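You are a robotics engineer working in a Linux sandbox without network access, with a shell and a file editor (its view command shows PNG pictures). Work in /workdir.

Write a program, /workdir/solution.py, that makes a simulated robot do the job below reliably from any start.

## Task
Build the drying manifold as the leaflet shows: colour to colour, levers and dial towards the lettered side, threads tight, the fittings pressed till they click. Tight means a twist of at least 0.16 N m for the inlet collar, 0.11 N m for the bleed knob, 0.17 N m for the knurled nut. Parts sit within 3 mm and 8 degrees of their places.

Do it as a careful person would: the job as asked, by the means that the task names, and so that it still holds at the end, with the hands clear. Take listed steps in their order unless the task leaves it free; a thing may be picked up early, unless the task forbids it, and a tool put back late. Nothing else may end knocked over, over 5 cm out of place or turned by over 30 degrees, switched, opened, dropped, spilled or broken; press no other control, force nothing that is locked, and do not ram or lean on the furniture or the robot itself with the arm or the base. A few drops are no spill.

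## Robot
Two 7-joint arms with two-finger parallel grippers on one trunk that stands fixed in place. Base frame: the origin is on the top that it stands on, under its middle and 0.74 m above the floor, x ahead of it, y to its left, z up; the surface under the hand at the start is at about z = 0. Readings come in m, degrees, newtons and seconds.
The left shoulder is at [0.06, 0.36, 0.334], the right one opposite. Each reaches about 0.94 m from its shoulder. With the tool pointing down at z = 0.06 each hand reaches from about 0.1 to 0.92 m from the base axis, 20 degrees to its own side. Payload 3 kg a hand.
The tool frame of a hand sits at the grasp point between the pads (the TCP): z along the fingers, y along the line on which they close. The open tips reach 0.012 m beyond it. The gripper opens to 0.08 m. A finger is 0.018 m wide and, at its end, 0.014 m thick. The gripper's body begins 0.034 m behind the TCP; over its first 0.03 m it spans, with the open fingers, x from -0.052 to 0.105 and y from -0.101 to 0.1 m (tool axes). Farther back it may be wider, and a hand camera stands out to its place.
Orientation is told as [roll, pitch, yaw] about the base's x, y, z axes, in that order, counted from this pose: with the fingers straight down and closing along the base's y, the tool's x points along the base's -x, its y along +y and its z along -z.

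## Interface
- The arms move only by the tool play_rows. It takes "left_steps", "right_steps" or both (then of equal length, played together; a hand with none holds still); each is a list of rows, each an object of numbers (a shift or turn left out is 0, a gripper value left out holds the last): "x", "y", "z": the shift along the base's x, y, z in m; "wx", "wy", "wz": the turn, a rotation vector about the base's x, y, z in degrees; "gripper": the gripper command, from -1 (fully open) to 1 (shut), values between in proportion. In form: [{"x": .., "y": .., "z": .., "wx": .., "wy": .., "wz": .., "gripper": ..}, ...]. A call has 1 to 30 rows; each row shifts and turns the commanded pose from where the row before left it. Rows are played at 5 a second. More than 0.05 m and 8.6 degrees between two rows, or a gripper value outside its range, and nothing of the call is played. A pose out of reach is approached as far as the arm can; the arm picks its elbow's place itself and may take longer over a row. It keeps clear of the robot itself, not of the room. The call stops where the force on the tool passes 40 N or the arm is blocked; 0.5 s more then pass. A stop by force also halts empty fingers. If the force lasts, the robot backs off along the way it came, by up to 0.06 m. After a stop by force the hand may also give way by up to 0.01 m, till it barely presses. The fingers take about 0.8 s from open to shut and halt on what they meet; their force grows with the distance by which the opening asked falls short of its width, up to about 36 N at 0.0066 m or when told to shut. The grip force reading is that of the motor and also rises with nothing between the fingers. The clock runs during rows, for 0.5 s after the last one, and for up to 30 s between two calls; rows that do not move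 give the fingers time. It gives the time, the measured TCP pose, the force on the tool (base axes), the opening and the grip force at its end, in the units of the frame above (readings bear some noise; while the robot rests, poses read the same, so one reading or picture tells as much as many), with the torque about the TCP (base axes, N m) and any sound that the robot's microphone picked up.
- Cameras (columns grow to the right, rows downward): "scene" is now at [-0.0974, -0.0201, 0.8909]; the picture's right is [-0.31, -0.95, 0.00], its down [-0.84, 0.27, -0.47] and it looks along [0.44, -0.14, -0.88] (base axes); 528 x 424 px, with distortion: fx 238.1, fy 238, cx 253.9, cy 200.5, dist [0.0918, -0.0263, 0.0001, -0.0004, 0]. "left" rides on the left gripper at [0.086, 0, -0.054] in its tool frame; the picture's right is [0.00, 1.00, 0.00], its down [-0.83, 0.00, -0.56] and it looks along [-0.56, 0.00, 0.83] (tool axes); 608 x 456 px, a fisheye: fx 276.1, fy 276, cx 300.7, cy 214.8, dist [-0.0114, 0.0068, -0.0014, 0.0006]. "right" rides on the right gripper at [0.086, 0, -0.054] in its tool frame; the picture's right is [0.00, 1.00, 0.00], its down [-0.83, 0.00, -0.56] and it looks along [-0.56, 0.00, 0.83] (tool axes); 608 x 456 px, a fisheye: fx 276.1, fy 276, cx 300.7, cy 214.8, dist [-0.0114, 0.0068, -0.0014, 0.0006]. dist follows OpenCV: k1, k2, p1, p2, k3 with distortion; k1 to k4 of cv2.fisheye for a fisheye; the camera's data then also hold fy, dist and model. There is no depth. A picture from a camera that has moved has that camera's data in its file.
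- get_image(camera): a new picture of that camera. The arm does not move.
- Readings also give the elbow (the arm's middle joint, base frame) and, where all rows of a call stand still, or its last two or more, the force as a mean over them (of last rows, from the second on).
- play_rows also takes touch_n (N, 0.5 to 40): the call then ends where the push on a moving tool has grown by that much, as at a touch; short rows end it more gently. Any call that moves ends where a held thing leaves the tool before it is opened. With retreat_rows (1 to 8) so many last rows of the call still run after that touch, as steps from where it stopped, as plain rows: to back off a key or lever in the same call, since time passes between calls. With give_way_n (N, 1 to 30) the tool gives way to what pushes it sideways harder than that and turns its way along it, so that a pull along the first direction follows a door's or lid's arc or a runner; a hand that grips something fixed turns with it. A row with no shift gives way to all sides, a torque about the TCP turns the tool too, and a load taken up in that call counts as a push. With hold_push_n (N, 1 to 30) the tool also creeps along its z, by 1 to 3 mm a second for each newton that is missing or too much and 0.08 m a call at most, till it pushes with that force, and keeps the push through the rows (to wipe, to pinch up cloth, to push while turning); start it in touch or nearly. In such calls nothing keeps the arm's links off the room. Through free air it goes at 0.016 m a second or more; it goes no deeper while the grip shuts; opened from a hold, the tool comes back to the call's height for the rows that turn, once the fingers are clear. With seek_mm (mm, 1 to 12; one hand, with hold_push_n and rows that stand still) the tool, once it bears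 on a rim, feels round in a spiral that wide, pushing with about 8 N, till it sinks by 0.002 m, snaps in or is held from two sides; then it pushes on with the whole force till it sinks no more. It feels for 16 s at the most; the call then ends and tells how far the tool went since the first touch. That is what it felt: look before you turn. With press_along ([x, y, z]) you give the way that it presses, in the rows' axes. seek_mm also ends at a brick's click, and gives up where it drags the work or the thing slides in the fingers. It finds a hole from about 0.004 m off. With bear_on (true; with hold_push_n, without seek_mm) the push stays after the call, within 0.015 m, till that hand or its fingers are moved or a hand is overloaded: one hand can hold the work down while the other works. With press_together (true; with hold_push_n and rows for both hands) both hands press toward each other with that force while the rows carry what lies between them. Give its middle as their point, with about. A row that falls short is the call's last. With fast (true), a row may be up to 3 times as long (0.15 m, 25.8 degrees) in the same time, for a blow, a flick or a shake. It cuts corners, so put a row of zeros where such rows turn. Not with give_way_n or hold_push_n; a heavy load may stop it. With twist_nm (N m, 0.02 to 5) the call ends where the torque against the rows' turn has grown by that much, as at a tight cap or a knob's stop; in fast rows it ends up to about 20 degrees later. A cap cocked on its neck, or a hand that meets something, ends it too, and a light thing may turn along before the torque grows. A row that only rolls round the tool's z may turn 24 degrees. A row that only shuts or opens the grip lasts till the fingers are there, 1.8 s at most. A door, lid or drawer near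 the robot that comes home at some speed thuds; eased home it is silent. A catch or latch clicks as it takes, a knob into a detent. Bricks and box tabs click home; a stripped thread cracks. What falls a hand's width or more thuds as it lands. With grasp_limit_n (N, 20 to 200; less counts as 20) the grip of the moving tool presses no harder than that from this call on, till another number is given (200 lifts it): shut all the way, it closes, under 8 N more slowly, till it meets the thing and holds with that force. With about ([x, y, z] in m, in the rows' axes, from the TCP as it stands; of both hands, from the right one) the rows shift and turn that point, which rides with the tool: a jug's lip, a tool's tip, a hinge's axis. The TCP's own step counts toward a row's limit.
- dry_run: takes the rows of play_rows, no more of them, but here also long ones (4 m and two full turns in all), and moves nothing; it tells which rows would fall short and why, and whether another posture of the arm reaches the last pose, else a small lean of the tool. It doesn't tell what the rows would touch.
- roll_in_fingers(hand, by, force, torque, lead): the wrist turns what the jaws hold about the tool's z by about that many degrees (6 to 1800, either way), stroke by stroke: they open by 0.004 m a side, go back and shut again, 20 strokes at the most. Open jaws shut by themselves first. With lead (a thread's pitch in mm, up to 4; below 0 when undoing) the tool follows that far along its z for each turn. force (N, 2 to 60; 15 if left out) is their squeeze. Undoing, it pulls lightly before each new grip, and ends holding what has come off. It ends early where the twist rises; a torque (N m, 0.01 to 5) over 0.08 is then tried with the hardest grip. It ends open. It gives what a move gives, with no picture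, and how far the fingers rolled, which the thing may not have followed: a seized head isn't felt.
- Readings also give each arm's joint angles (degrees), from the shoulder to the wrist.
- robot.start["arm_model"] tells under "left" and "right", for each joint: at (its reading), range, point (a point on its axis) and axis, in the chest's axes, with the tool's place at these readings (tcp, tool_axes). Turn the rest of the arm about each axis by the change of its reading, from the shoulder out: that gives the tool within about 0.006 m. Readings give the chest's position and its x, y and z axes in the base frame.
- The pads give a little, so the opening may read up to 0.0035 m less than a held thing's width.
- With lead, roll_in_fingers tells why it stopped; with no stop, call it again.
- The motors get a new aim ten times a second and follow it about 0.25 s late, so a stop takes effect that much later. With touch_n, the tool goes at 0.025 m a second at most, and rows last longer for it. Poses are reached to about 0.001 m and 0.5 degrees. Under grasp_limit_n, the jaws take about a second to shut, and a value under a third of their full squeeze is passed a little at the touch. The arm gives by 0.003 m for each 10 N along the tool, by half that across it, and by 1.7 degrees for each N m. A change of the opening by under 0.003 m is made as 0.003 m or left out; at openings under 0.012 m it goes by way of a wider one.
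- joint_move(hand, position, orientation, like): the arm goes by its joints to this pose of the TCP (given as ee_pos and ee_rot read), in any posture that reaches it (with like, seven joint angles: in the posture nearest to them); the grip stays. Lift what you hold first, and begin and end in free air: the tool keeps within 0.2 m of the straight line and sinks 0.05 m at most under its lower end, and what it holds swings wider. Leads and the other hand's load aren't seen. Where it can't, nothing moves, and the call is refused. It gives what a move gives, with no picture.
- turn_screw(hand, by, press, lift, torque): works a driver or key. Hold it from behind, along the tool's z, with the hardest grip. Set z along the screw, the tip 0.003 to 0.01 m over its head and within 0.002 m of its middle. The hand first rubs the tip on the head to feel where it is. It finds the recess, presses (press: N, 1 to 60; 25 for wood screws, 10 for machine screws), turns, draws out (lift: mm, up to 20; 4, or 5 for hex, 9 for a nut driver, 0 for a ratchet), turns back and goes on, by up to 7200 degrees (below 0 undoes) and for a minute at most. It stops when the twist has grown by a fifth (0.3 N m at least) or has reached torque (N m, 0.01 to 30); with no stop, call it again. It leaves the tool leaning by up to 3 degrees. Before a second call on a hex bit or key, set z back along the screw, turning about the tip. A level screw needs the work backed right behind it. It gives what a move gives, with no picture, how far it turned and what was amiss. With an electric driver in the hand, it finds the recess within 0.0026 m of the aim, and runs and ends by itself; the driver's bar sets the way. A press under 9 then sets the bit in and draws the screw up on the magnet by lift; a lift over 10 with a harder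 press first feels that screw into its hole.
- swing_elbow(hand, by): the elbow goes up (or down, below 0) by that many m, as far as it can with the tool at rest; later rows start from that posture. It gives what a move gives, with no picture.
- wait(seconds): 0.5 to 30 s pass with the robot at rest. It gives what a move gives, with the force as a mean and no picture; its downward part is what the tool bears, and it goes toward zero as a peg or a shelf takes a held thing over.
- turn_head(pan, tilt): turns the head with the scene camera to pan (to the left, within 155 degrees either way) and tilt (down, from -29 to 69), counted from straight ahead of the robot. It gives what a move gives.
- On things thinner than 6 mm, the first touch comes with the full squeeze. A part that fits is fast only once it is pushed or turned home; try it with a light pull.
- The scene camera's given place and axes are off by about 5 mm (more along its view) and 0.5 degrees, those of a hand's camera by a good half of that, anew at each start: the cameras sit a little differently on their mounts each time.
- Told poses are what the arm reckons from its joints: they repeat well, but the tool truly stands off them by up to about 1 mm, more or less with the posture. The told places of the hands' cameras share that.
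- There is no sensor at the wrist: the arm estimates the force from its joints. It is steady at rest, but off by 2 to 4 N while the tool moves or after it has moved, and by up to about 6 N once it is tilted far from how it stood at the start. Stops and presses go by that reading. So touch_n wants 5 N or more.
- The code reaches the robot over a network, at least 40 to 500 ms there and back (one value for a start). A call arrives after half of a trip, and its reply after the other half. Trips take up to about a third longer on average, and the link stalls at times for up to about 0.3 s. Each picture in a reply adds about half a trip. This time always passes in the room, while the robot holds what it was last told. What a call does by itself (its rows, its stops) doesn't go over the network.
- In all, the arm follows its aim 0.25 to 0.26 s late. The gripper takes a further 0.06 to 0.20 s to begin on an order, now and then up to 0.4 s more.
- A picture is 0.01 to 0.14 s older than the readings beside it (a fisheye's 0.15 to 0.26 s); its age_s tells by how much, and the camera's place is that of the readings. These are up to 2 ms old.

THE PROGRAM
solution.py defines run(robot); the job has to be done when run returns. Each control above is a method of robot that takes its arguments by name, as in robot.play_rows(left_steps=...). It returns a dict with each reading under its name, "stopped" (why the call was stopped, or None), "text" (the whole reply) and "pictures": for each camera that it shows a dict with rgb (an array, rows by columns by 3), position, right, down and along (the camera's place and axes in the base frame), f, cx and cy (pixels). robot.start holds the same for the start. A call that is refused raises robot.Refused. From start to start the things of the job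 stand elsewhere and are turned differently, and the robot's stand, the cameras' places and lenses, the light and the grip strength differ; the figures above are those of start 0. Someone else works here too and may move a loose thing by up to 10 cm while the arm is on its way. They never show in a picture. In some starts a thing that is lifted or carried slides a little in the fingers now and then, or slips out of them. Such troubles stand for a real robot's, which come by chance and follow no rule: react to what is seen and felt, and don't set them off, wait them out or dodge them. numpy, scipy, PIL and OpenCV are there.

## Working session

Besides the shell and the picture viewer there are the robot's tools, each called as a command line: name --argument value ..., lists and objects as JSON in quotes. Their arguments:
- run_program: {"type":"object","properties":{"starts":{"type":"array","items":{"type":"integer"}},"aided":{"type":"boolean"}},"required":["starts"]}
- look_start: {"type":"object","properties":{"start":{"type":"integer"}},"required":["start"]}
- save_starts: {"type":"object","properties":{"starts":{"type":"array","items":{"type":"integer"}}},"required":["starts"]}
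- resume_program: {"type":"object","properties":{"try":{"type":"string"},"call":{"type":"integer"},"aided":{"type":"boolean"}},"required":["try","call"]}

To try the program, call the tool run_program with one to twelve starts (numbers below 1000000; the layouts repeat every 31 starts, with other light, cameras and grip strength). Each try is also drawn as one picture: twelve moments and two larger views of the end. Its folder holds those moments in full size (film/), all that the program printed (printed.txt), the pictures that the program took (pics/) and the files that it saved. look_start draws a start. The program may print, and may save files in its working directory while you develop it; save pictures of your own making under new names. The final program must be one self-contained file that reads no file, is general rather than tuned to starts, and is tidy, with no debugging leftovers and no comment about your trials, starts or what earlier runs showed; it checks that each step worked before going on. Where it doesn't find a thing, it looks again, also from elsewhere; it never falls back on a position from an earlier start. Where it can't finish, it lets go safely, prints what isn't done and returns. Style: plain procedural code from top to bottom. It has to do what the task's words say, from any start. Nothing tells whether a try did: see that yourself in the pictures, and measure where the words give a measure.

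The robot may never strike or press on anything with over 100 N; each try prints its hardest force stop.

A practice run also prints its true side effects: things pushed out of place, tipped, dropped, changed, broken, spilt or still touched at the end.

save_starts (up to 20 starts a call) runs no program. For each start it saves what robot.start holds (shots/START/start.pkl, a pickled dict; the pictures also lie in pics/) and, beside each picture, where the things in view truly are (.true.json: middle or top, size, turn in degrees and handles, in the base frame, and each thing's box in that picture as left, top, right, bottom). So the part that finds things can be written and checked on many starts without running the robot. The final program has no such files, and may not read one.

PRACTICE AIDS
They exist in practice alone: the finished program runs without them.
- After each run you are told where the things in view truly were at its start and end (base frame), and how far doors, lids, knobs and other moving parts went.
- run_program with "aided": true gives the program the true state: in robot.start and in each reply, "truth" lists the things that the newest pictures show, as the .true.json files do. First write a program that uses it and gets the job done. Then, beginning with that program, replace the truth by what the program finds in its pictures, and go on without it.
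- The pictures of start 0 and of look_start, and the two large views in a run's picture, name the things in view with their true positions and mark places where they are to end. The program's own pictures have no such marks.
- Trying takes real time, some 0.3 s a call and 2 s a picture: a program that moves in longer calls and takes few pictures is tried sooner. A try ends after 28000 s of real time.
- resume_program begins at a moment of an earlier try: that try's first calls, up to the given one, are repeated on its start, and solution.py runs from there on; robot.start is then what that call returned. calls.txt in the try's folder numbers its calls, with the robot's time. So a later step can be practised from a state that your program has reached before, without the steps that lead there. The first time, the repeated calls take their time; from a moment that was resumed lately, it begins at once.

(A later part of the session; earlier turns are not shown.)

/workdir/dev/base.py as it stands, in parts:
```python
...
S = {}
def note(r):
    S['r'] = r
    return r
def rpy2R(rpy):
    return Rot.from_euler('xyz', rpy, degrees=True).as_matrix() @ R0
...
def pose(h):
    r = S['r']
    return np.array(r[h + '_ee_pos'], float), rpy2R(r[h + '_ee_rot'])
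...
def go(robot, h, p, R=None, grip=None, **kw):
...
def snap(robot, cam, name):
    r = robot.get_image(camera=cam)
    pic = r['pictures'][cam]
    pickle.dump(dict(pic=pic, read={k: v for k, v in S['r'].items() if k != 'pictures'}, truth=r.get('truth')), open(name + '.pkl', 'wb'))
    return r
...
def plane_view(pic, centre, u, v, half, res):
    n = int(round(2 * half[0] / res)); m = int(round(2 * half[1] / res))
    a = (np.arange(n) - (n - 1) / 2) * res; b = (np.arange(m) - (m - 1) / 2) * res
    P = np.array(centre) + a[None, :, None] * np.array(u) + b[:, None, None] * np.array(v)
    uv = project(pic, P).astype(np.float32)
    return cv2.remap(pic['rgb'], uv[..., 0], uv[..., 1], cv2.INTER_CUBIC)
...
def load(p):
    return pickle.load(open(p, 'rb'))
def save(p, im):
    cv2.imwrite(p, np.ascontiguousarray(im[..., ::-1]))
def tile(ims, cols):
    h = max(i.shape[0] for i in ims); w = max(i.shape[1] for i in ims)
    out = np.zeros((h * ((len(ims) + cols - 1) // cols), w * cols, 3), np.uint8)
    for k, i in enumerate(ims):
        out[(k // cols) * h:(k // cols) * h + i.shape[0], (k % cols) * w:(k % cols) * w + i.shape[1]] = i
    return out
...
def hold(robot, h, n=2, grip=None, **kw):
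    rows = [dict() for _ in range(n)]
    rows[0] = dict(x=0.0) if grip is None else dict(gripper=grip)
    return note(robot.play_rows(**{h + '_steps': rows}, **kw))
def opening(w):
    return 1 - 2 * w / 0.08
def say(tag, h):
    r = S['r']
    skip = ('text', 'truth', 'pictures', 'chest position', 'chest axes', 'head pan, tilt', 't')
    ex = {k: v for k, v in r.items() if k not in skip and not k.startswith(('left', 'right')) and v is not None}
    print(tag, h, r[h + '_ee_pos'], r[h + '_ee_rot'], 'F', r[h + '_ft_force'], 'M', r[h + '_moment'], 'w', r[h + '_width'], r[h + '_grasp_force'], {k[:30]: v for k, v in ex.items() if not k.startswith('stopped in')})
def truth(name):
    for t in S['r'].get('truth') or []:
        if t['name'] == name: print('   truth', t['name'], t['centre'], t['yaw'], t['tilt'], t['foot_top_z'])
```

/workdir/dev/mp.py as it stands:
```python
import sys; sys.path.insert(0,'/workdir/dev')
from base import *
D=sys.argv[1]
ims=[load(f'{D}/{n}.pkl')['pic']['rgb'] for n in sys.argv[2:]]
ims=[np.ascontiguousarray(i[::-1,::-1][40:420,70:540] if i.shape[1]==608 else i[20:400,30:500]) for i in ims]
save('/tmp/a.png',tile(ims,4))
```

run_program --starts '[3]' --aided true

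```text
start 3: the program ran to its end; ended at 267 s after 87 calls; force stops 1, the hardest at 40 N; side effects: none; picture: runs/008_start3/film.png
truly, at the start (base frame, m): manifold block middle [0.405, -0.18, 0.04], turned -90.0 degrees; pleated filter middle [0.45, 0.03, 0.03], turned 149.0 degrees; hanging eye middle [0.267, -0.129, 0.037], turned 55.0 degrees; inlet collar middle [0.473, 0.105, 0.034], turned -90.0 degrees; knurled nut middle [0.235, -0.221, 0.019], turned -174.0 degrees; knurled nut middle [0.195, -0.136, 0.019], turned -118.0 degrees; bleed knob middle [0.338, -0.474, 0.026], turned -90.0 degrees; pressure gauge middle [0.493, -0.407, 0.018], turned 36.0 degrees; blanking stopper middle [0.237, 0.122, 0.019], turned 151.0 degrees; blanking stopper middle [0.557, 0.062, 0.01], turned 72.0 degrees; red valve middle [0.295, 0.015, 0.017], turned -39.0 degrees; blue valve middle [0.389, 0.11, 0.036], turned -90.0 degrees; yellow valve middle [0.313, -0.233, 0.017], turned -89.0 degrees; green valve middle [0.389, 0.006, 0.036], turned -90.0 degrees; red hose tail middle [0.393, -0.474, 0.035], turned -90.0 degrees; blue hose tail middle [0.468, -0.352, 0.018], turned 160.0 degrees
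truly, at the end (base frame, m): manifold block middle [0.406, -0.18, 0.04], turned -91.0 degrees; pleated filter middle [0.435, -0.069, 0.054], turned 148.0 degrees; hanging eye middle [0.268, -0.129, 0.037], turned 55.0 degrees; inlet collar middle [0.435, -0.069, 0.074], turned -84.0 degrees; knurled nut middle [0.235, -0.221, 0.019], turned -174.0 degrees; knurled nut middle [0.196, -0.136, 0.019], turned -118.0 degrees; bleed knob middle [0.433, -0.307, 0.055], turned -49.0 degrees; pressure gauge middle [0.494, -0.408, 0.018], turned 36.0 degrees; blanking stopper middle [0.237, 0.12, 0.019], turned -126.0 degrees; blanking stopper middle [0.557, 0.062, 0.01], turned 72.0 degrees; red valve middle [0.296, 0.015, 0.017], turned -39.0 degrees; blue valve middle [0.39, 0.109, 0.036], turned -90.0 degrees; yellow valve middle [0.313, -0.234, 0.017], turned -88.0 degrees; green valve middle [0.39, 0.005, 0.036], turned -90.0 degrees; red hose tail middle [0.393, -0.475, 0.035], turned -90.0 degrees; blue hose tail middle [0.468, -0.348, 0.018], turned 89.0 degrees
re shut, and hold nothing', 'stops so far': '1, the hardest at 40 N', 'fingers rolled': 0.0, 'strokes': 0}
   truth knurled nut [0.235, -0.221, 0.019] -174.0 0 [0.009, 0.028]
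   truth knurled nut [0.196, -0.136, 0.019] -118.0 0 [0.009, 0.028]
167.9
roll right [0.4331, -0.2111, 0.0825] [-0.5, 0.1, 119.8] F [-0.6, 1.3, -0.2] M [-0.29, -0.49, -0.09] w 0.0 0.1 {'stopped': 'the jaws are shut, and hold nothing', 'stops so far': '1, the hardest at 40 N', 'fingers rolled': 0.0, 'strokes': 0}
   truth knurled nut [0.235, -0.221, 0.019] -174.0 0 [0.009, 0.028]
   truth knurled nut [0.196, -0.136, 0.019] -118.0 0 [0.009, 0.028]
170.7
roll right [0.4333, -0.211, 0.0825] [0.2, 0.0, 120.3] F [-0.9, 1.4, -0.8] M [-0.06, -0.43, -0.16] w 0.0 0.1 {'stopped': 'the jaws are shut, and hold nothing', 'stops so far': '1, the hardest at 40 N', 'fingers rolled': 0.0, 'strokes': 0}
   truth knurled nut [0.235, -0.221, 0.019] -174.0 0 [0.009, 0.028]
   truth knurled nut [0.196, -0.136, 0.019] -118.0 0 [0.009, 0.028]
173.6
roll right [0.4333, -0.211, 0.0825] [0.2, 0.0, 119.8] F [-0.9, 0.9, -0.6] M [0.13, -0.43, -0.11] w 0.0 0.0 {'stopped': 'the jaws are shut, and hold nothing', 'stops so far': '1, the hardest at 40 N', 'fingers rolled': 0.0, 'strokes': 0}
   truth knurled nut [0.235, -0.221, 0.019] -174.0 0 [0.009, 0.028]
   truth knurled nut [0.196, -0.136, 0.019] -118.0 0 [0.009, 0.028]
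176.4
   truth knurled nut [0.235, -0.221, 0.019] -174.0 0 [0.009, 0.028]
   truth knurled nut [0.196, -0.136, 0.019] -118.0 0 [0.009, 0.028]
shut right [0.3391, -0.4736, 0.0379] [-0.1, 0.1, 0.4] F [-1.1, 0.8, -1.2] M [-0.02, -0.5, -0.18] w 0.0248 35.0 {'stops so far': '1, the hardest at 40 N'}
   truth bleed knob [0.431, -0.304, 0.067] -91.0 0 [0.054, 0.08]
seek right [0.4348, -0.3074, 0.0712] [-0.1, 0.0, 0.0] F [-0.3, -1.0, -0.4] M [0.16, -0.37, 0.03] w 0.0248 35.5 {'stopped': 'stopped in row 10 (right hand): it sank and bears again, or is held from two sides; the commanded pose is now the measured one', 'the right tool went since the ': [0.0019, -0.0026, -0.0028], 'stops so far': '1, the hardest at 40 N'}
   truth bleed knob [0.433, -0.307, 0.059] -89.0 0 [0.046, 0.072]
roll right [0.4333, -0.307, 0.0675] [-0.3, 0.4, -140.4] F [-0.5, 0.7, -2.5] M [0.01, -0.08, 0.09] w 0.0392 0.0 {'stops so far': '1, the hardest at 40 N', 'fingers rolled': 1040.0, 'strokes': 7}
   truth bleed knob [0.433, -0.307, 0.055] -49.0 0 [0.042, 0.068]
264.2
   truth bleed knob [0.433, -0.307, 0.055] -49.0 0 [0.042, 0.068]
```

```bash
cd /workdir; head -34 runs/008_start3/printed.txt | cut -c1-330; python3 dev/mp.py runs/008_start3 f0 f1 c0 c1 e0 n0 k0 k1
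```

```text
shut left [0.451, 0.0293, 0.0464] [0.0, 0.0, 0.0] F [0.0, 1.0, 1.7] M [-0.17, 0.05, 0.25] w 0.0346 35.4 {}
stopped stopped in row 1 (left hand): the force on the tool changed by as much as was asked; the commanded pose now lies on the row's line, as far along as the tool got
filter left [0.4339, -0.0679, 0.0702] [0.0, 0.0, 0.0] F [-0.4, 1.2, 1.8] M [-0.21, -0.01, 0.08] w 0.0346 35.0 {'stopped': "stopped in row 1 (left hand): the force on the tool changed by as much as was asked; the commanded pose now lies on the row's line, as far along as the tool got"}
   truth pleated filter [0.433, -0.068, 0.054] 148.0 0 [0.033, 0.075]
   truth pleated filter [0.433, -0.068, 0.054] 148.0 0 [0.033, 0.075]
shut left [0.4727, 0.1047, 0.0321] [0.3, 0.4, 0.0] F [0.2, 0.0, 2.0] M [-0.05, 0.2, 0.33] w 0.0554 34.8 {}
stopped stopped in row 1 (left hand): the force on the tool changed by as much as was asked; the commanded pose now lies on the row's line, as far along as the tool got
collar left [0.4329, -0.0681, 0.078] [0.1, -0.1, 0.1] F [0.5, -0.1, 1.6] M [-0.02, 0.19, 0.23] w 0.0554 35.0 {'stopped': "stopped in row 1 (left hand): the force on the tool changed by as much as was asked; the commanded pose now lies on the row's line, as far along as the tool got"}
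   truth inlet collar [0.433, -0.068, 0.08] -90.0 0 [0.055, 0.105]
roll left [0.433, -0.068, 0.0775] [0.2, -0.1, -89.9] F [0.0, -0.1, 1.8] M [0.07, 0.12, 0.38] w 0.0706 0.0 {'fingers rolled': 90.0, 'strokes': 2}
   truth inlet collar [0.433, -0.068, 0.08] -180.0 0 [0.055, 0.105]
roll left [0.433, -0.0681, 0.0771] [0.2, 0.2, 180.0] F [0.3, 0.2, 2.9] M [0.09, 0.21, 0.27] w 0.0706 0.2 {'fingers rolled': 90.0, 'strokes': 2}
   truth inlet collar [0.433, -0.068, 0.079] 90.0 0 [0.054, 0.104]
roll left [0.4329, -0.0682, 0.0766] [0.1, 0.0, 90.0] F [0.7, 0.4, 1.0] M [-0.08, 0.17, 0.3] w 0.0706 0.0 {'fingers rolled': 90.0, 'strokes': 2}
   truth inlet collar [0.433, -0.068, 0.079] 0.0 0 [0.054, 0.104]
roll left [0.4322, -0.0678, 0.0722] [1.1, 0.2, -120.6] F [-0.4, 0.1, 0.5] M [0.0, 0.07, 0.04] w 0.0702 0.1 {'stopped': 'the twist at the wrist rose to the torque asked for', 'fingers rolled': 785.0, 'strokes': 7}
   truth inlet collar [0.436, -0.069, 0.074] -84.0 0 [0.049, 0.099]
124.3
   truth inlet collar [0.436, -0.069, 0.074] -84.0 0 [0.049, 0.099]
shut right [0.3163, -0.3803, 0.1995] [0.2, 0.0, 22.1] F [-0.1, 0.3, -1.2] M [0.05, -0.33, -0.07] w 0.0 27.4 {}
   truth hanging eye [0.268, -0.129, 0.037] 55.0 0 [0.009, 0.065]
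eye right [0.4328, -0.1721, 0.0951] [-0.2, -0.2, 90.0] F [-1.0, 0.3, -1.0] M [0.0, -0.27, -0.09] w 0.0 27.2 {}
   truth hanging eye [0.268, -0.129, 0.037] 55.0 0 [0.009, 0.065]
   truth hanging eye [0.268, -0.129, 0.037] 55.0 0 [0.009, 0.065]
shut right [0.2553, -0.215, 0.1978] [-0.1, 0.5, 8.2] F [-0.8, 0.1, -0.3] M [0.16, -0.27, -0.07] w 0.0 27.0 {}
   truth knurled nut [0.235, -0.221, 0.019] -174.0 0 [0.009, 0.028]
   truth knurled nut [0.196, -0.136, 0.019] -118.0 0 [0.009, 0.028]
seek right [0.4336, -0.2111, 0.0825] [0.2, 0.0, 89.9] F [0.1, 0.5, -0.4] M [0.0, -0.25, -0.1] w 0.0 0.2 {'stopped': 'stopped in row 10 (right hand): the force on the tool passed its limit at 40 N (the readings are from after the stop); the commanded pose is now the measured one', 'the right tool went since the ': [0.0005, 0.003,
   truth knurled nut [0.235, -0.221, 0.019] -174.0 0 [0.009, 0.028]
   truth knurled nut [0.196, -0.136, 0.019] -118.0 0 [0.009, 0.028]
back right [0.4332, -0.2109, 0.0825] [0.2, 0.0, 120.1] F [-0.7, 1.5, -0.3] M [-0.15, -0.3, 0.02] w 0.0 0.2 {'stops so far': '1, the hardest at 40 N'}
roll right [0.4333, -0.211, 0.0825] [0.2, 0.0, 119.9] F [-0.7, 1.4, -0.5] M [-0.15, -0.3, 0.02] w 0.0 0.1 {'stopped': 'the jaws are shut, and hold nothing', 'stops so far': '1, the hardest at 40 N', 'fingers rolled': 0.0, 'strokes': 0}
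   truth knurled nut [0.235, -0.221, 0.019] -174.0 0 [0.009, 0.028]
   truth knurled nut [0.196, -0.136, 0.019] -118.0 0 [0.009, 0.028]
```

View /tmp/a.png

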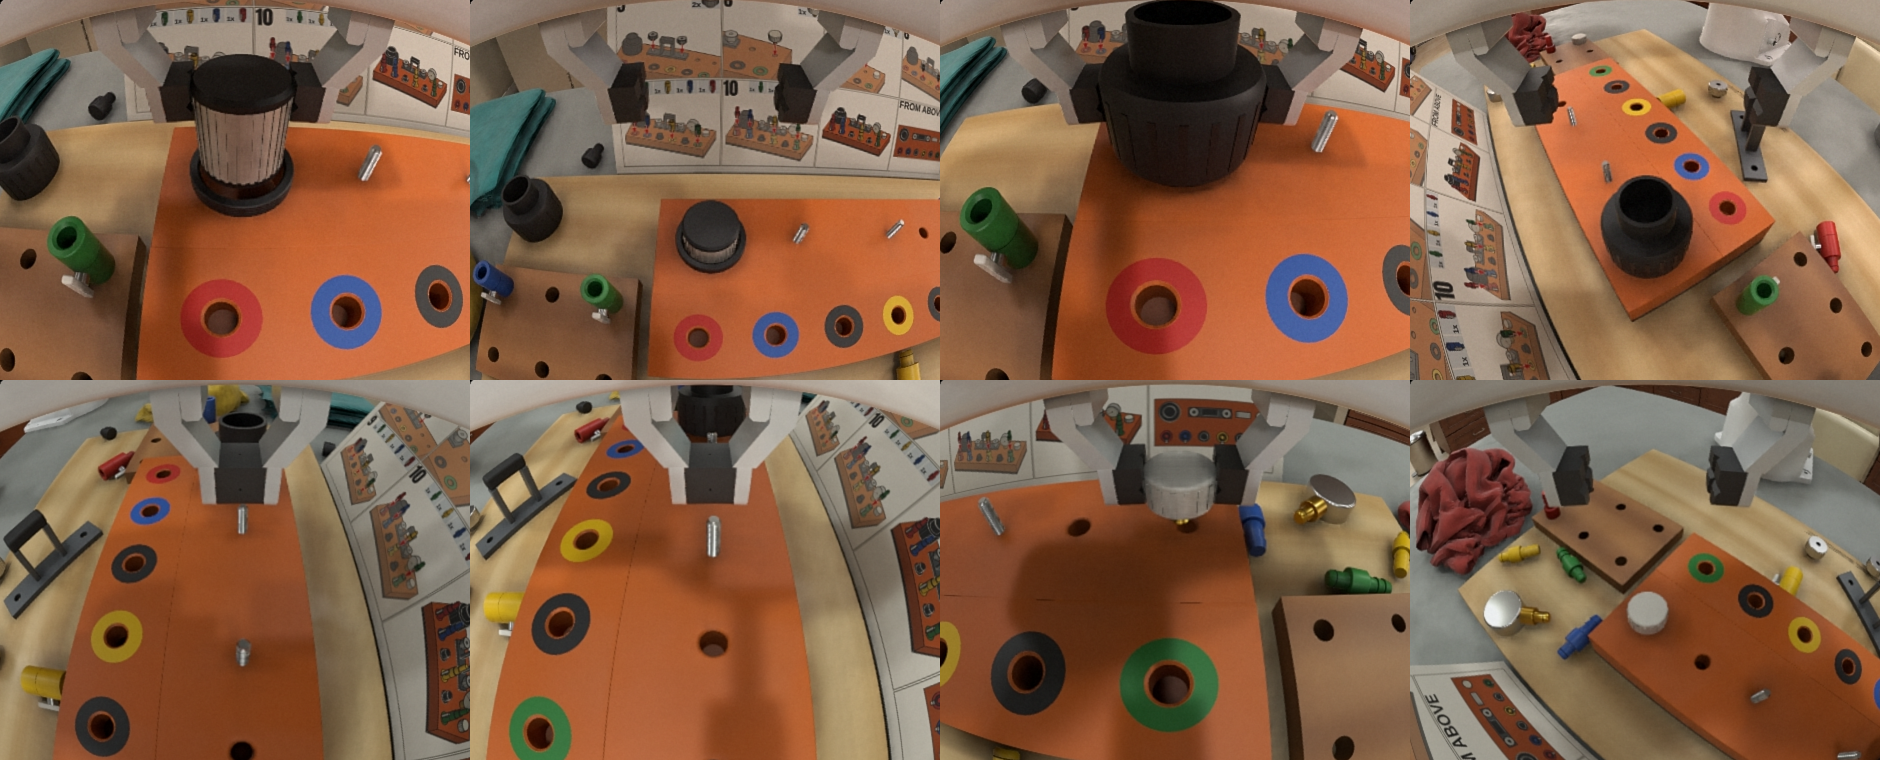

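```bash
cd /workdir
tail -8 runs/008_start3/calls.txt
cat > solution.py <<'E'
import sys
sys.path.insert(0, '/workdir/dev')
from base import *
def pick(robot, h, p, yaw, w):
    R = rpy2R([0,0,yaw]); p = np.array(p)
    p0, _ = pose(h); go(robot, h, [p0[0], p0[1], 0.2])
    go(robot, h, [p[0], p[1], 0.2], R, grip=opening(w))
    go(robot, h, p, R)
    hold(robot, h, 1, grip=1); say('shut', h)
    go(robot, h, [p[0], p[1], 0.2], R)
def over(robot, h, p, yaw):
    R = rpy2R([0,0,yaw])
    go(robot, h, [p[0], p[1], 0.2], R); go(robot, h, p, R)
def leave(robot, h, w):
    hold(robot, h, 1, grip=opening(w))
    p0, _ = pose(h); go(robot, h, [p0[0], p0[1], 0.17]); hold(robot, h)
def tr(name):
    return [(t['centre'], t['yaw'], t['tilt']) for t in S['r']['truth'] if t['name'] == name]
def brief(tag, h, name):
    r = S['r']
    print(tag, r[h+'_ee_pos'], r[h+'_ee_rot'][2], 'F', r[h+'_ft_force'], 'Mz', r[h+'_moment'][2], 'w', r[h+'_width'], (r['stopped'] or '')[28:70], r.get('heard', ''), tr(name)[0], tr('manifold block')[0][:2], r['t'])
def play(robot, h, rows, **kw):
    return note(robot.play_rows(**{h + '_steps': rows}, **kw))
def probe(robot, h, name, n, step):
    hold(robot, h, 1, grip=1); hold(robot, h, 3); brief('grip', h, name)
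    for i in range(n):
        play(robot, h, [dict(wz=-step), dict(x=0), dict(x=0)]); brief('  turn', h, name)
    hold(robot, h, 1, grip=opening(S['r'][h+'_width'] + 0.01)); hold(robot, h, 3); brief('open', h, name)
def run(robot):
    t0 = time.time()
    note(robot.start)
    h = 'right'
    over(robot, h, [0.4333,-0.307,0.0675], -60)
    go(robot, h, [0.4333,-0.307,0.0675], rpy2R([0,0,60]))
    for i in range(3):
        note(robot.roll_in_fingers(hand=h, by=1000, torque=0.15, lead=1.25)); say('roll', h); truth('bleed knob'); print(S['r']['t'], time.time() - t0)
        if S['r']['stopped']: break
    probe(robot, h, 'bleed knob', 8, 2)
    leave(robot, h, 0.045)
    go(robot, h, [0.4,-0.45,0.25]); go(robot, h, [0.4,-0.55,0.3], rpy2R([0,0,0]))
    h = 'left'
    over(robot, h, [0.435,-0.069,0.073], 0)
    probe(robot, h, 'inlet collar', 8, 1)
    leave(robot, h, 0.075)
    c, y, _ = tr('manifold block')[0]
    def at(x, yy):
        a = np.radians(y + 90); return [c[0] + x*np.cos(a) - yy*np.sin(a), c[1] + x*np.sin(a) + yy*np.cos(a)]
    pick(robot, h, [0.268,-0.129,0.058], 55 - 180, 0.04)
    over(robot, h, at(0.028, 0.008) + [0.07+0.049+0.003], y); hold(robot, h); snap(robot, h, 'e0'); truth('hanging eye')
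    go(robot, h, at(0.028, 0.008) + [0.095], touch_n=6); say('eye', h); truth('hanging eye')
    leave(robot, h, 0.04); snap(robot, h, 'e1'); truth('hanging eye')
    pick(robot, h, [0.235,-0.221,0.009+0.021], -90, 0.04)
    over(robot, h, at(0.028, 0.05) + [0.07+0.021+0.003], -90); hold(robot, h); snap(robot, h, 'n0'); truth('knurled nut')
    hold(robot, h, 10, hold_push_n=8, seek_mm=3); say('seek', h); truth('knurled nut')
    p0, _ = pose(h); go(robot, h, p0, rpy2R([0,0,-55])); say('back', h)
    for i in range(45):
        play(robot, h, [dict(gripper=1)])
        play(robot, h, [dict(wz=-17.5, z=-0.00005)] * 4, twist_nm=0.2); brief('stroke', h, 'knurled nut')
        if S['r']['stopped']: break
        play(robot, h, [dict(gripper=opening(0.032))] + [dict(wz=17.5)] * 4)
    snap(robot, h, 'n1')
    probe(robot, h, 'knurled nut', 6, 2)
    leave(robot, h, 0.035); snap(robot, h, 'n2'); truth('knurled nut'); print(time.time() - t0)
E
```

```text
80 193.0 s play_rows
81 193.0 s get_image
82 200.7 s play_rows
83 264.2 s roll_in_fingers
84 265.2 s play_rows
85 266.3 s play_rows
86 267.3 s play_rows
87 267.3 s get_image
```

resume_program --try "008_start3" --call 86 --aided true

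```text
start 3: the program ran to its end; ended at 517 s after 123 calls; force stops 1, the hardest at 40 N; side effects: none; picture: runs/009_start3/film.png
truly, at the start (base frame, m): manifold block middle [0.405, -0.18, 0.04], turned -90.0 degrees; pleated filter middle [0.45, 0.03, 0.03], turned 149.0 degrees; hanging eye middle [0.267, -0.129, 0.037], turned 55.0 degrees; inlet collar middle [0.473, 0.105, 0.034], turned -90.0 degrees; knurled nut middle [0.235, -0.221, 0.019], turned -174.0 degrees; knurled nut middle [0.195, -0.136, 0.019], turned -118.0 degrees; bleed knob middle [0.338, -0.474, 0.026], turned -90.0 degrees; pressure gauge middle [0.493, -0.407, 0.018], turned 36.0 degrees; blanking stopper middle [0.237, 0.122, 0.019], turned 151.0 degrees; blanking stopper middle [0.557, 0.062, 0.01], turned 72.0 degrees; red valve middle [0.295, 0.015, 0.017], turned -39.0 degrees; blue valve middle [0.389, 0.11, 0.036], turned -90.0 degrees; yellow valve middle [0.313, -0.233, 0.017], turned -89.0 degrees; green valve middle [0.389, 0.006, 0.036], turned -90.0 degrees; red hose tail middle [0.393, -0.474, 0.035], turned -90.0 degrees; blue hose tail middle [0.468, -0.352, 0.018], turned 160.0 degrees
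truly, at the end (base frame, m): manifold block middle [0.406, -0.18, 0.04], turned -91.0 degrees; pleated filter middle [0.435, -0.068, 0.054], turned 148.0 degrees; hanging eye middle [0.435, -0.172, 0.077], turned 89.0 degrees; inlet collar middle [0.435, -0.068, 0.074], turned -90.0 degrees; knurled nut middle [0.461, -0.102, 0.059], turned 122.0 degrees; knurled nut middle [0.196, -0.136, 0.019], turned -118.0 degrees; bleed knob middle [0.433, -0.306, 0.05], turned -89.0 degrees; pressure gauge middle [0.494, -0.408, 0.018], turned 36.0 degrees; blanking stopper middle [0.237, 0.12, 0.019], turned -126.0 degrees; blanking stopper middle [0.557, 0.062, 0.01], turned 72.0 degrees; red valve middle [0.296, 0.014, 0.017], turned -38.0 degrees; blue valve middle [0.39, 0.109, 0.036], turned -90.0 degrees; yellow valve middle [0.313, -0.234, 0.017], turned -88.0 degrees; green valve middle [0.39, 0.005, 0.036], turned -90.0 degrees; red hose tail middle [0.393, -0.475, 0.035], turned -90.0 degrees; blue hose tail middle [0.468, -0.348, 0.018], turned 89.0 degrees
.7] Mz 0.19 w 0.0   ([0.461, -0.102, 0.059], 122.0, 180) ([0.406, -0.18, 0.04], -91.0) 469.9
stroke [0.4362, -0.128, 0.0866] -125.2 F [0.5, -0.4, 1.4] Mz 0.24 w 0.0   ([0.461, -0.102, 0.059], 122.0, 180) ([0.406, -0.18, 0.04], -91.0) 474.5
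stroke [0.4363, -0.1275, 0.0852] -125.4 F [1.4, -0.7, -0.4] Mz 0.19 w 0.0   ([0.461, -0.102, 0.059], 122.0, 180) ([0.406, -0.18, 0.04], -91.0) 478.9
stroke [0.4365, -0.1278, 0.0848] -125.3 F [0.4, 0.3, 0.8] Mz 0.01 w 0.0   ([0.461, -0.102, 0.059], 122.0, 180) ([0.406, -0.18, 0.04], -91.0) 483.6
stroke [0.4361, -0.1279, 0.085] -125.2 F [-0.4, 1.0, 0.7] Mz 0.23 w 0.0   ([0.461, -0.102, 0.059], 122.0, 180) ([0.406, -0.18, 0.04], -91.0) 488.3
stroke [0.4365, -0.1276, 0.0842] -125.5 F [0.8, 1.0, 0.9] Mz 0.12 w 0.0   ([0.461, -0.102, 0.059], 122.0, 180) ([0.406, -0.18, 0.04], -91.0) 492.8
stroke [0.4362, -0.1278, 0.0844] -125.3 F [-0.3, 1.3, 1.2] Mz 0.06 w 0.0   ([0.461, -0.102, 0.059], 122.0, 180) ([0.406, -0.18, 0.04], -91.0) 497.2
stroke [0.4369, -0.1277, 0.084] -125.4 F [0.4, 0.4, 0.8] Mz 0.28 w 0.0 : the torque grew by the amount asked; the  ([0.461, -0.102, 0.059], 122.0, 180) ([0.406, -0.18, 0.04], -91.0) 502.6
grip [0.4369, -0.1277, 0.084] -125.3 F [0.4, 0.3, 0.8] Mz 0.24 w 0.0   ([0.461, -0.102, 0.059], 122.0, 180) ([0.406, -0.18, 0.04], -91.0) 504.6
  turn [0.4369, -0.1277, 0.0839] -127.2 F [0.6, -0.2, 0.7] Mz 0.4 w 0.0   ([0.461, -0.102, 0.059], 122.0, 180) ([0.406, -0.18, 0.04], -91.0) 505.8
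  turn [0.4368, -0.1278, 0.0839] -129.5 F [1.1, -0.7, 0.3] Mz 0.32 w 0.0   ([0.461, -0.102, 0.059], 122.0, 180) ([0.406, -0.18, 0.04], -91.0) 506.9
  turn [0.4367, -0.1278, 0.0839] -131.3 F [0.9, 0.2, 0.5] Mz 0.11 w 0.0   ([0.461, -0.102, 0.059], 122.0, 180) ([0.406, -0.18, 0.04], -91.0) 508.1
  turn [0.4367, -0.1279, 0.0838] -133.2 F [0.5, 0.0, 0.6] Mz 0.06 w 0.0   ([0.461, -0.102, 0.059], 122.0, 180) ([0.406, -0.18, 0.04], -91.0) 509.3
  turn [0.4367, -0.1279, 0.0838] -135.4 F [0.5, -1.2, 1.2] Mz 0.17 w 0.0   ([0.461, -0.102, 0.059], 122.0, 180) ([0.406, -0.18, 0.04], -91.0) 510.4
  turn [0.4366, -0.1279, 0.0837] -137.3 F [0.6, -1.1, 0.6] Mz 0.16 w 0.0   ([0.461, -0.102, 0.059], 122.0, 180) ([0.406, -0.18, 0.04], -91.0) 511.6
open [0.4367, -0.1279, 0.0837] -137.3 F [0.7, -1.3, 0.5] Mz 0.16 w 0.0101   ([0.461, -0.102, 0.059], 122.0, 180) ([0.406, -0.18, 0.04], -91.0) 513.7
   truth knurled nut [0.461, -0.102, 0.059] 122.0 180 [0.049, 0.068]
   truth knurled nut [0.196, -0.136, 0.019] -118.0 0 [0.009, 0.028]
114.11894702911377
```

```bash
cd /workdir; head -50 runs/009_start3/printed.txt | sed 's/stopped stopped in row.*//; s/([0-9.]*, -0.18, 0.04.*-91.0)/B/' | cut -c1-250; python3 dev/mp.py runs/009_start3 e0 e1 n0 n2
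```

```text
roll right [0.4327, -0.3071, 0.0649] [0.2, 0.9, -40.4] F [-1.1, 0.6, -1.1] M [0.11, -0.22, -0.09] w 0.04 0.0 {'stops so far': '1, the hardest at 40 N', 'fingers rolled': 1000.0, 'strokes': 7}
   truth bleed knob [0.433, -0.307, 0.051] 32.0 0 [0.038, 0.064]
340.2 35.0271692276001
roll right [0.4329, -0.3075, 0.0642] [1.0, 0.3, 22.1] F [-0.1, 1.0, -1.9] M [-0.01, -0.15, -0.17] w 0.0389 0.1 {'stopped': 'the twist at the wrist rose to the torque asked for', 'stops so far': '1, the hardest at 40 N', 'fingers rolled': 105.0, 'stro
   truth bleed knob [0.433, -0.307, 0.05] -81.0 0 [0.037, 0.063]
364.5 47.29513382911682
grip [0.4329, -0.3075, 0.0642] 22.1 F [-0.1, 1.2, -1.9] Mz -0.15 w 0.0248   ([0.433, -0.307, 0.05], -81.0, 0) ([0.406, -0.18, 0.04], -91.0) 366.8
  turn [0.4329, -0.3075, 0.0642] 20.3 F [-1.0, 0.4, -0.7] Mz 0.28 w 0.0248   ([0.433, -0.307, 0.05], -83.0, 0) ([0.406, -0.18, 0.04], -91.0) 367.9
  turn [0.4328, -0.3075, 0.0642] 18.6 F [-0.6, 0.7, -0.1] Mz 0.23 w 0.0248   ([0.433, -0.307, 0.05], -84.0, 0) ([0.406, -0.18, 0.04], -91.0) 369.1
  turn [0.4328, -0.3075, 0.0642] 16.3 F [-0.1, 0.0, -0.7] Mz 0.14 w 0.0248   ([0.433, -0.307, 0.05], -87.0, 0) ([0.406, -0.18, 0.04], -91.0) 370.2
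  turn [0.4328, -0.3075, 0.0642] 14.5 F [-1.2, -0.4, -0.6] Mz 0.2 w 0.0248   ([0.433, -0.307, 0.05], -88.0, 0) ([0.406, -0.18, 0.04], -91.0) 371.4
  turn [0.4329, -0.3075, 0.0641] 12.7 F [-1.3, 0.5, -1.6] Mz 0.07 w 0.0248   ([0.433, -0.307, 0.05], -89.0, 0) ([0.406, -0.18, 0.04], -91.0) 372.6
  turn [0.433, -0.3074, 0.0641] 10.9 F [0.3, 0.4, -0.7] Mz 0.21 w 0.0245   ([0.433, -0.307, 0.05], -89.0, 0) ([0.406, -0.18, 0.04], -91.0) 373.7
  turn [0.4331, -0.3074, 0.0641] 8.9 F [-1.0, 1.2, -0.6] Mz 0.31 w 0.0245   ([0.433, -0.307, 0.05], -89.0, 0) ([0.406, -0.18, 0.04], -91.0) 374.9
  turn [0.4332, -0.3074, 0.0641] 7.1 F [-0.9, 1.1, -0.8] Mz 0.51 w 0.0248   ([0.433, -0.307, 0.05], -89.0, 0) ([0.406, -0.18, 0.04], -91.0) 376.0
open [0.4331, -0.3075, 0.0641] 6.1 F [-1.1, 1.0, -0.9] Mz -0.03 w 0.0346   ([0.433, -0.307, 0.05], -89.0, 0) ([0.406, -0.18, 0.04], -91.0) 378.1
grip [0.4343, -0.068, 0.0729] -0.1 F [-2.8, 1.3, 2.4] Mz 0.23 w 0.0551   ([0.435, -0.068, 0.074], -84.0, 0) ([0.406, -0.18, 0.04], -91.0) 391.0
  turn [0.4343, -0.068, 0.0729] -0.5 F [-3.5, 2.0, 2.2] Mz 0.53 w 0.0551   ([0.435, -0.068, 0.074], -85.0, 0) ([0.406, -0.18, 0.04], -91.0) 392.2
  turn [0.4344, -0.068, 0.0728] -1.5 F [-3.2, 1.6, 2.4] Mz 0.45 w 0.0551   ([0.435, -0.068, 0.074], -86.0, 0) ([0.406, -0.18, 0.04], -91.0) 393.3
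  turn [0.4344, -0.068, 0.0728] -2.4 F [-3.4, 1.6, 2.5] Mz 0.51 w 0.0551   ([0.435, -0.068, 0.074], -86.0, 0) ([0.406, -0.18, 0.04], -91.0) 394.5
  turn [0.4344, -0.0679, 0.0728] -3.3 F [-3.4, 1.2, 2.4] Mz 0.37 w 0.0551   ([0.435, -0.068, 0.074], -87.0, 0) ([0.406, -0.18, 0.04], -91.0) 395.6
  turn [0.4344, -0.0679, 0.0728] -4.4 F [-3.1, -0.4, 2.0] Mz 0.4 w 0.0551   ([0.435, -0.068, 0.074], -88.0, 0) ([0.406, -0.18, 0.04], -91.0) 396.8
  turn [0.4344, -0.0679, 0.0728] -5.4 F [-3.5, -0.1, 2.2] Mz 0.46 w 0.0551   ([0.435, -0.068, 0.074], -89.0, 0) ([0.406, -0.18, 0.04], -91.0) 397.9
  turn [0.4344, -0.0679, 0.0728] -6.4 F [-3.6, 0.3, 2.0] Mz 0.45 w 0.0551   ([0.435, -0.068, 0.074], -90.0, 0) ([0.406, -0.18, 0.04], -91.0) 399.1
  turn [0.4344, -0.0679, 0.0728] -6.6 F [-4.0, 0.1, 2.0] Mz 0.84 w 0.0551   ([0.435, -0.068, 0.074], -91.0, 0) ([0.406, -0.18, 0.04], -91.0) 400.3
open [0.4354, -0.0682, 0.0729] -8.1 F [0.3, -0.4, 1.4] Mz 0.12 w 0.0652   ([0.435, -0.068, 0.074], -90.0, 0) ([0.406, -0.18, 0.04], -91.0) 402.4
shut left [0.2686, -0.1283, 0.0579] [-0.2, 0.0, -124.9] F [0.7, -0.5, 2.3] M [0.19, 0.15, 0.26] w 0.0158 35.2 {'stops so far': '1, the hardest at 40 N'}
   truth hanging eye [0.433, -0.174, 0.101] 89.0 0 [0.072, 0.129]

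eye left [0.4346, -0.1736, 0.1187] [-0.1, -0.1, -91.1] F [1.2, 1.8, 1.9] M [-0.04, 0.1, 0.21] w 0.0158 34.8 {'stopped': "stopped in row 1 (left hand): the force on the tool changed by as much as was asked; the commanded pose now lies on the row's lin
   truth hanging eye [0.434, -0.175, 0.098] 89.0 0 [0.07, 0.126]
   truth hanging eye [0.434, -0.175, 0.098] 89.0 0 [0.07, 0.126]
shut left [0.236, -0.2217, 0.03] [0.0, 0.1, -90.0] F [0.5, 0.5, 1.0] M [-0.15, 0.06, 0.12] w 0.0241 34.8 {'stops so far': '1, the hardest at 40 N'}
   truth knurled nut [0.435, -0.131, 0.086] -173.0 0 [0.076, 0.095]
   truth knurled nut [0.196, -0.136, 0.019] -118.0 0 [0.009, 0.028]
seek left [0.4364, -0.1276, 0.0897] [0.0, -0.6, -90.1] F [1.1, 0.4, 2.4] M [-0.26, 0.24, 0.26] w 0.0241 35.6 {'stopped': 'stopped in row 10 (left hand): it sank and bears again, or is held from two sides; the commanded pose is now the measured one', 
   truth knurled nut [0.436, -0.127, 0.079] -172.0 0 [0.07, 0.089]
   truth knurled nut [0.196, -0.136, 0.019] -118.0 0 [0.009, 0.028]
back left [0.4363, -0.1278, 0.0898] [0.0, -0.3, -55.3] F [0.9, 0.2, 1.2] M [0.14, 0.1, 0.24] w 0.0241 35.2 {'stops so far': '1, the hardest at 40 N'}
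stroke [0.4363, -0.1279, 0.0897] -124.5 F [0.4, 1.2, 0.4] Mz 0.29 w 0.0241   ([0.437, -0.127, 0.08], 153.0, 0) ([0.406, -0.18, 0.04], -91.0) 439.1
stroke [0.4366, -0.1281, 0.0891] -125.5 F [-0.6, 0.8, 1.1] Mz 0.1 w 0.0   ([0.461, -0.102, 0.059], 122.0, 180) ([0.406, -0.18, 0.04], -91.0) 443.3
stroke [0.4368, -0.1274, 0.0886] -125.1 F [-0.4, 0.2, 0.9] Mz 0.12 w 0.0   ([0.461, -0.102, 0.059], 122.0, 180) ([0.406, -0.18, 0.04], -91.0) 447.8
stroke [0.4368, -0.1278, 0.0878] -125.3 F [0.6, -0.5, -0.1] Mz 0.19 w 0.0   ([0.461, -0.102, 0.059], 122.0, 180) ([0.406, -0.18, 0.04], -91.0) 452.0
stroke [0.4372, -0.1275, 0.0883] -125.5 F [0.1, 1.0, 1.3] Mz 0.22 w 0.0   ([0.461, -0.102, 0.059], 122.0, 180) ([0.406, -0.18, 0.04], -91.0) 456.5
stroke [0.4369, -0.1278, 0.0869] -125.2 F [0.8, 0.2, -0.2] Mz 0.16 w 0.0   ([0.461, -0.102, 0.059], 122.0, 180) ([0.406, -0.18, 0.04], -91.0) 461.0
stroke [0.4366, -0.128, 0.0865] -125.3 F [-0.2, -0.4, 1.1] Mz 0.27 w 0.0   ([0.461, -0.102, 0.059], 122.0, 180) ([0.406, -0.18, 0.04], -91.0) 465.4
stroke [0.4367, -0.1277, 0.0861] -125.6 F [0.1, 0.3, 0.7] Mz 0.19 w 0.0   ([0.461, -0.102, 0.059], 122.0, 180) ([0.406, -0.18, 0.04], -91.0) 469.9
stroke [0.4362, -0.128, 0.0866] -125.2 F [0.5, -0.4, 1.4] Mz 0.24 w 0.0   ([0.461, -0.102, 0.059], 122.0, 180) ([0.406, -0.18, 0.04], -91.0) 474.5
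stroke [0.4363, -0.1275, 0.0852] -125.4 F [1.4, -0.7, -0.4] Mz 0.19 w 0.0   ([0.461, -0.102, 0.059], 122.0, 180) ([0.406, -0.18, 0.04], -91.0) 478.9
stroke [0.4365, -0.1278, 0.0848] -125.3 F [0.4, 0.3, 0.8] Mz 0.01 w 0.0   ([0.461, -0.102, 0.059], 122.0, 180) ([0.406, -0.18, 0.04], -91.0) 483.6
```

View /tmp/a.png

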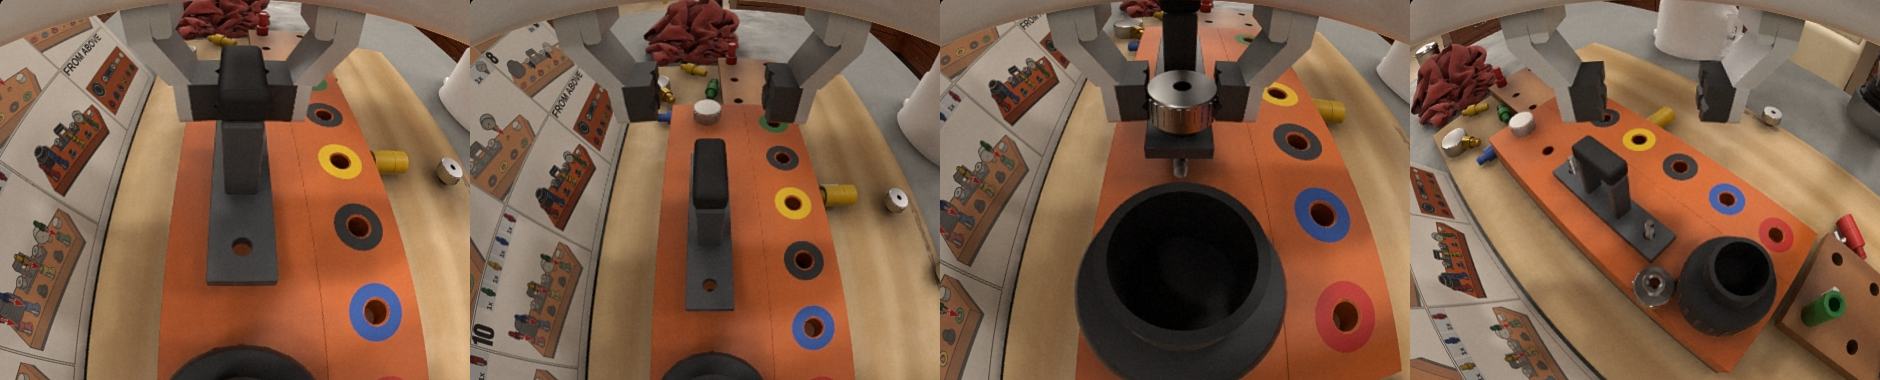

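```bash
cd /workdir
mkdir -p dev/parts && cat > /tmp/t.py <<'E'
import pickle,numpy as np,cv2,json,sys
sys.path.insert(0,'/workdir/dev')
from base import *
ims=[]
for s in range(31):
    p=pickle.load(open(f'shots/{s}/start.pkl','rb'))['pictures']['scene']
    t=json.load(open(f'shots/{s}/pics/000_scene.true.json'))['things'][0]
    c=[0.405,t['centre'][1],0.01]
    if s%2==0 or s in (17,29,19): ims.append(plane_view(p,c,[0,-1,0],[-1,0,0],(0.46,0.36),0.0025))
save('/tmp/a.png',tile(ims,5))
E
python3 /tmp/t.py
```

```text
(no output)
```

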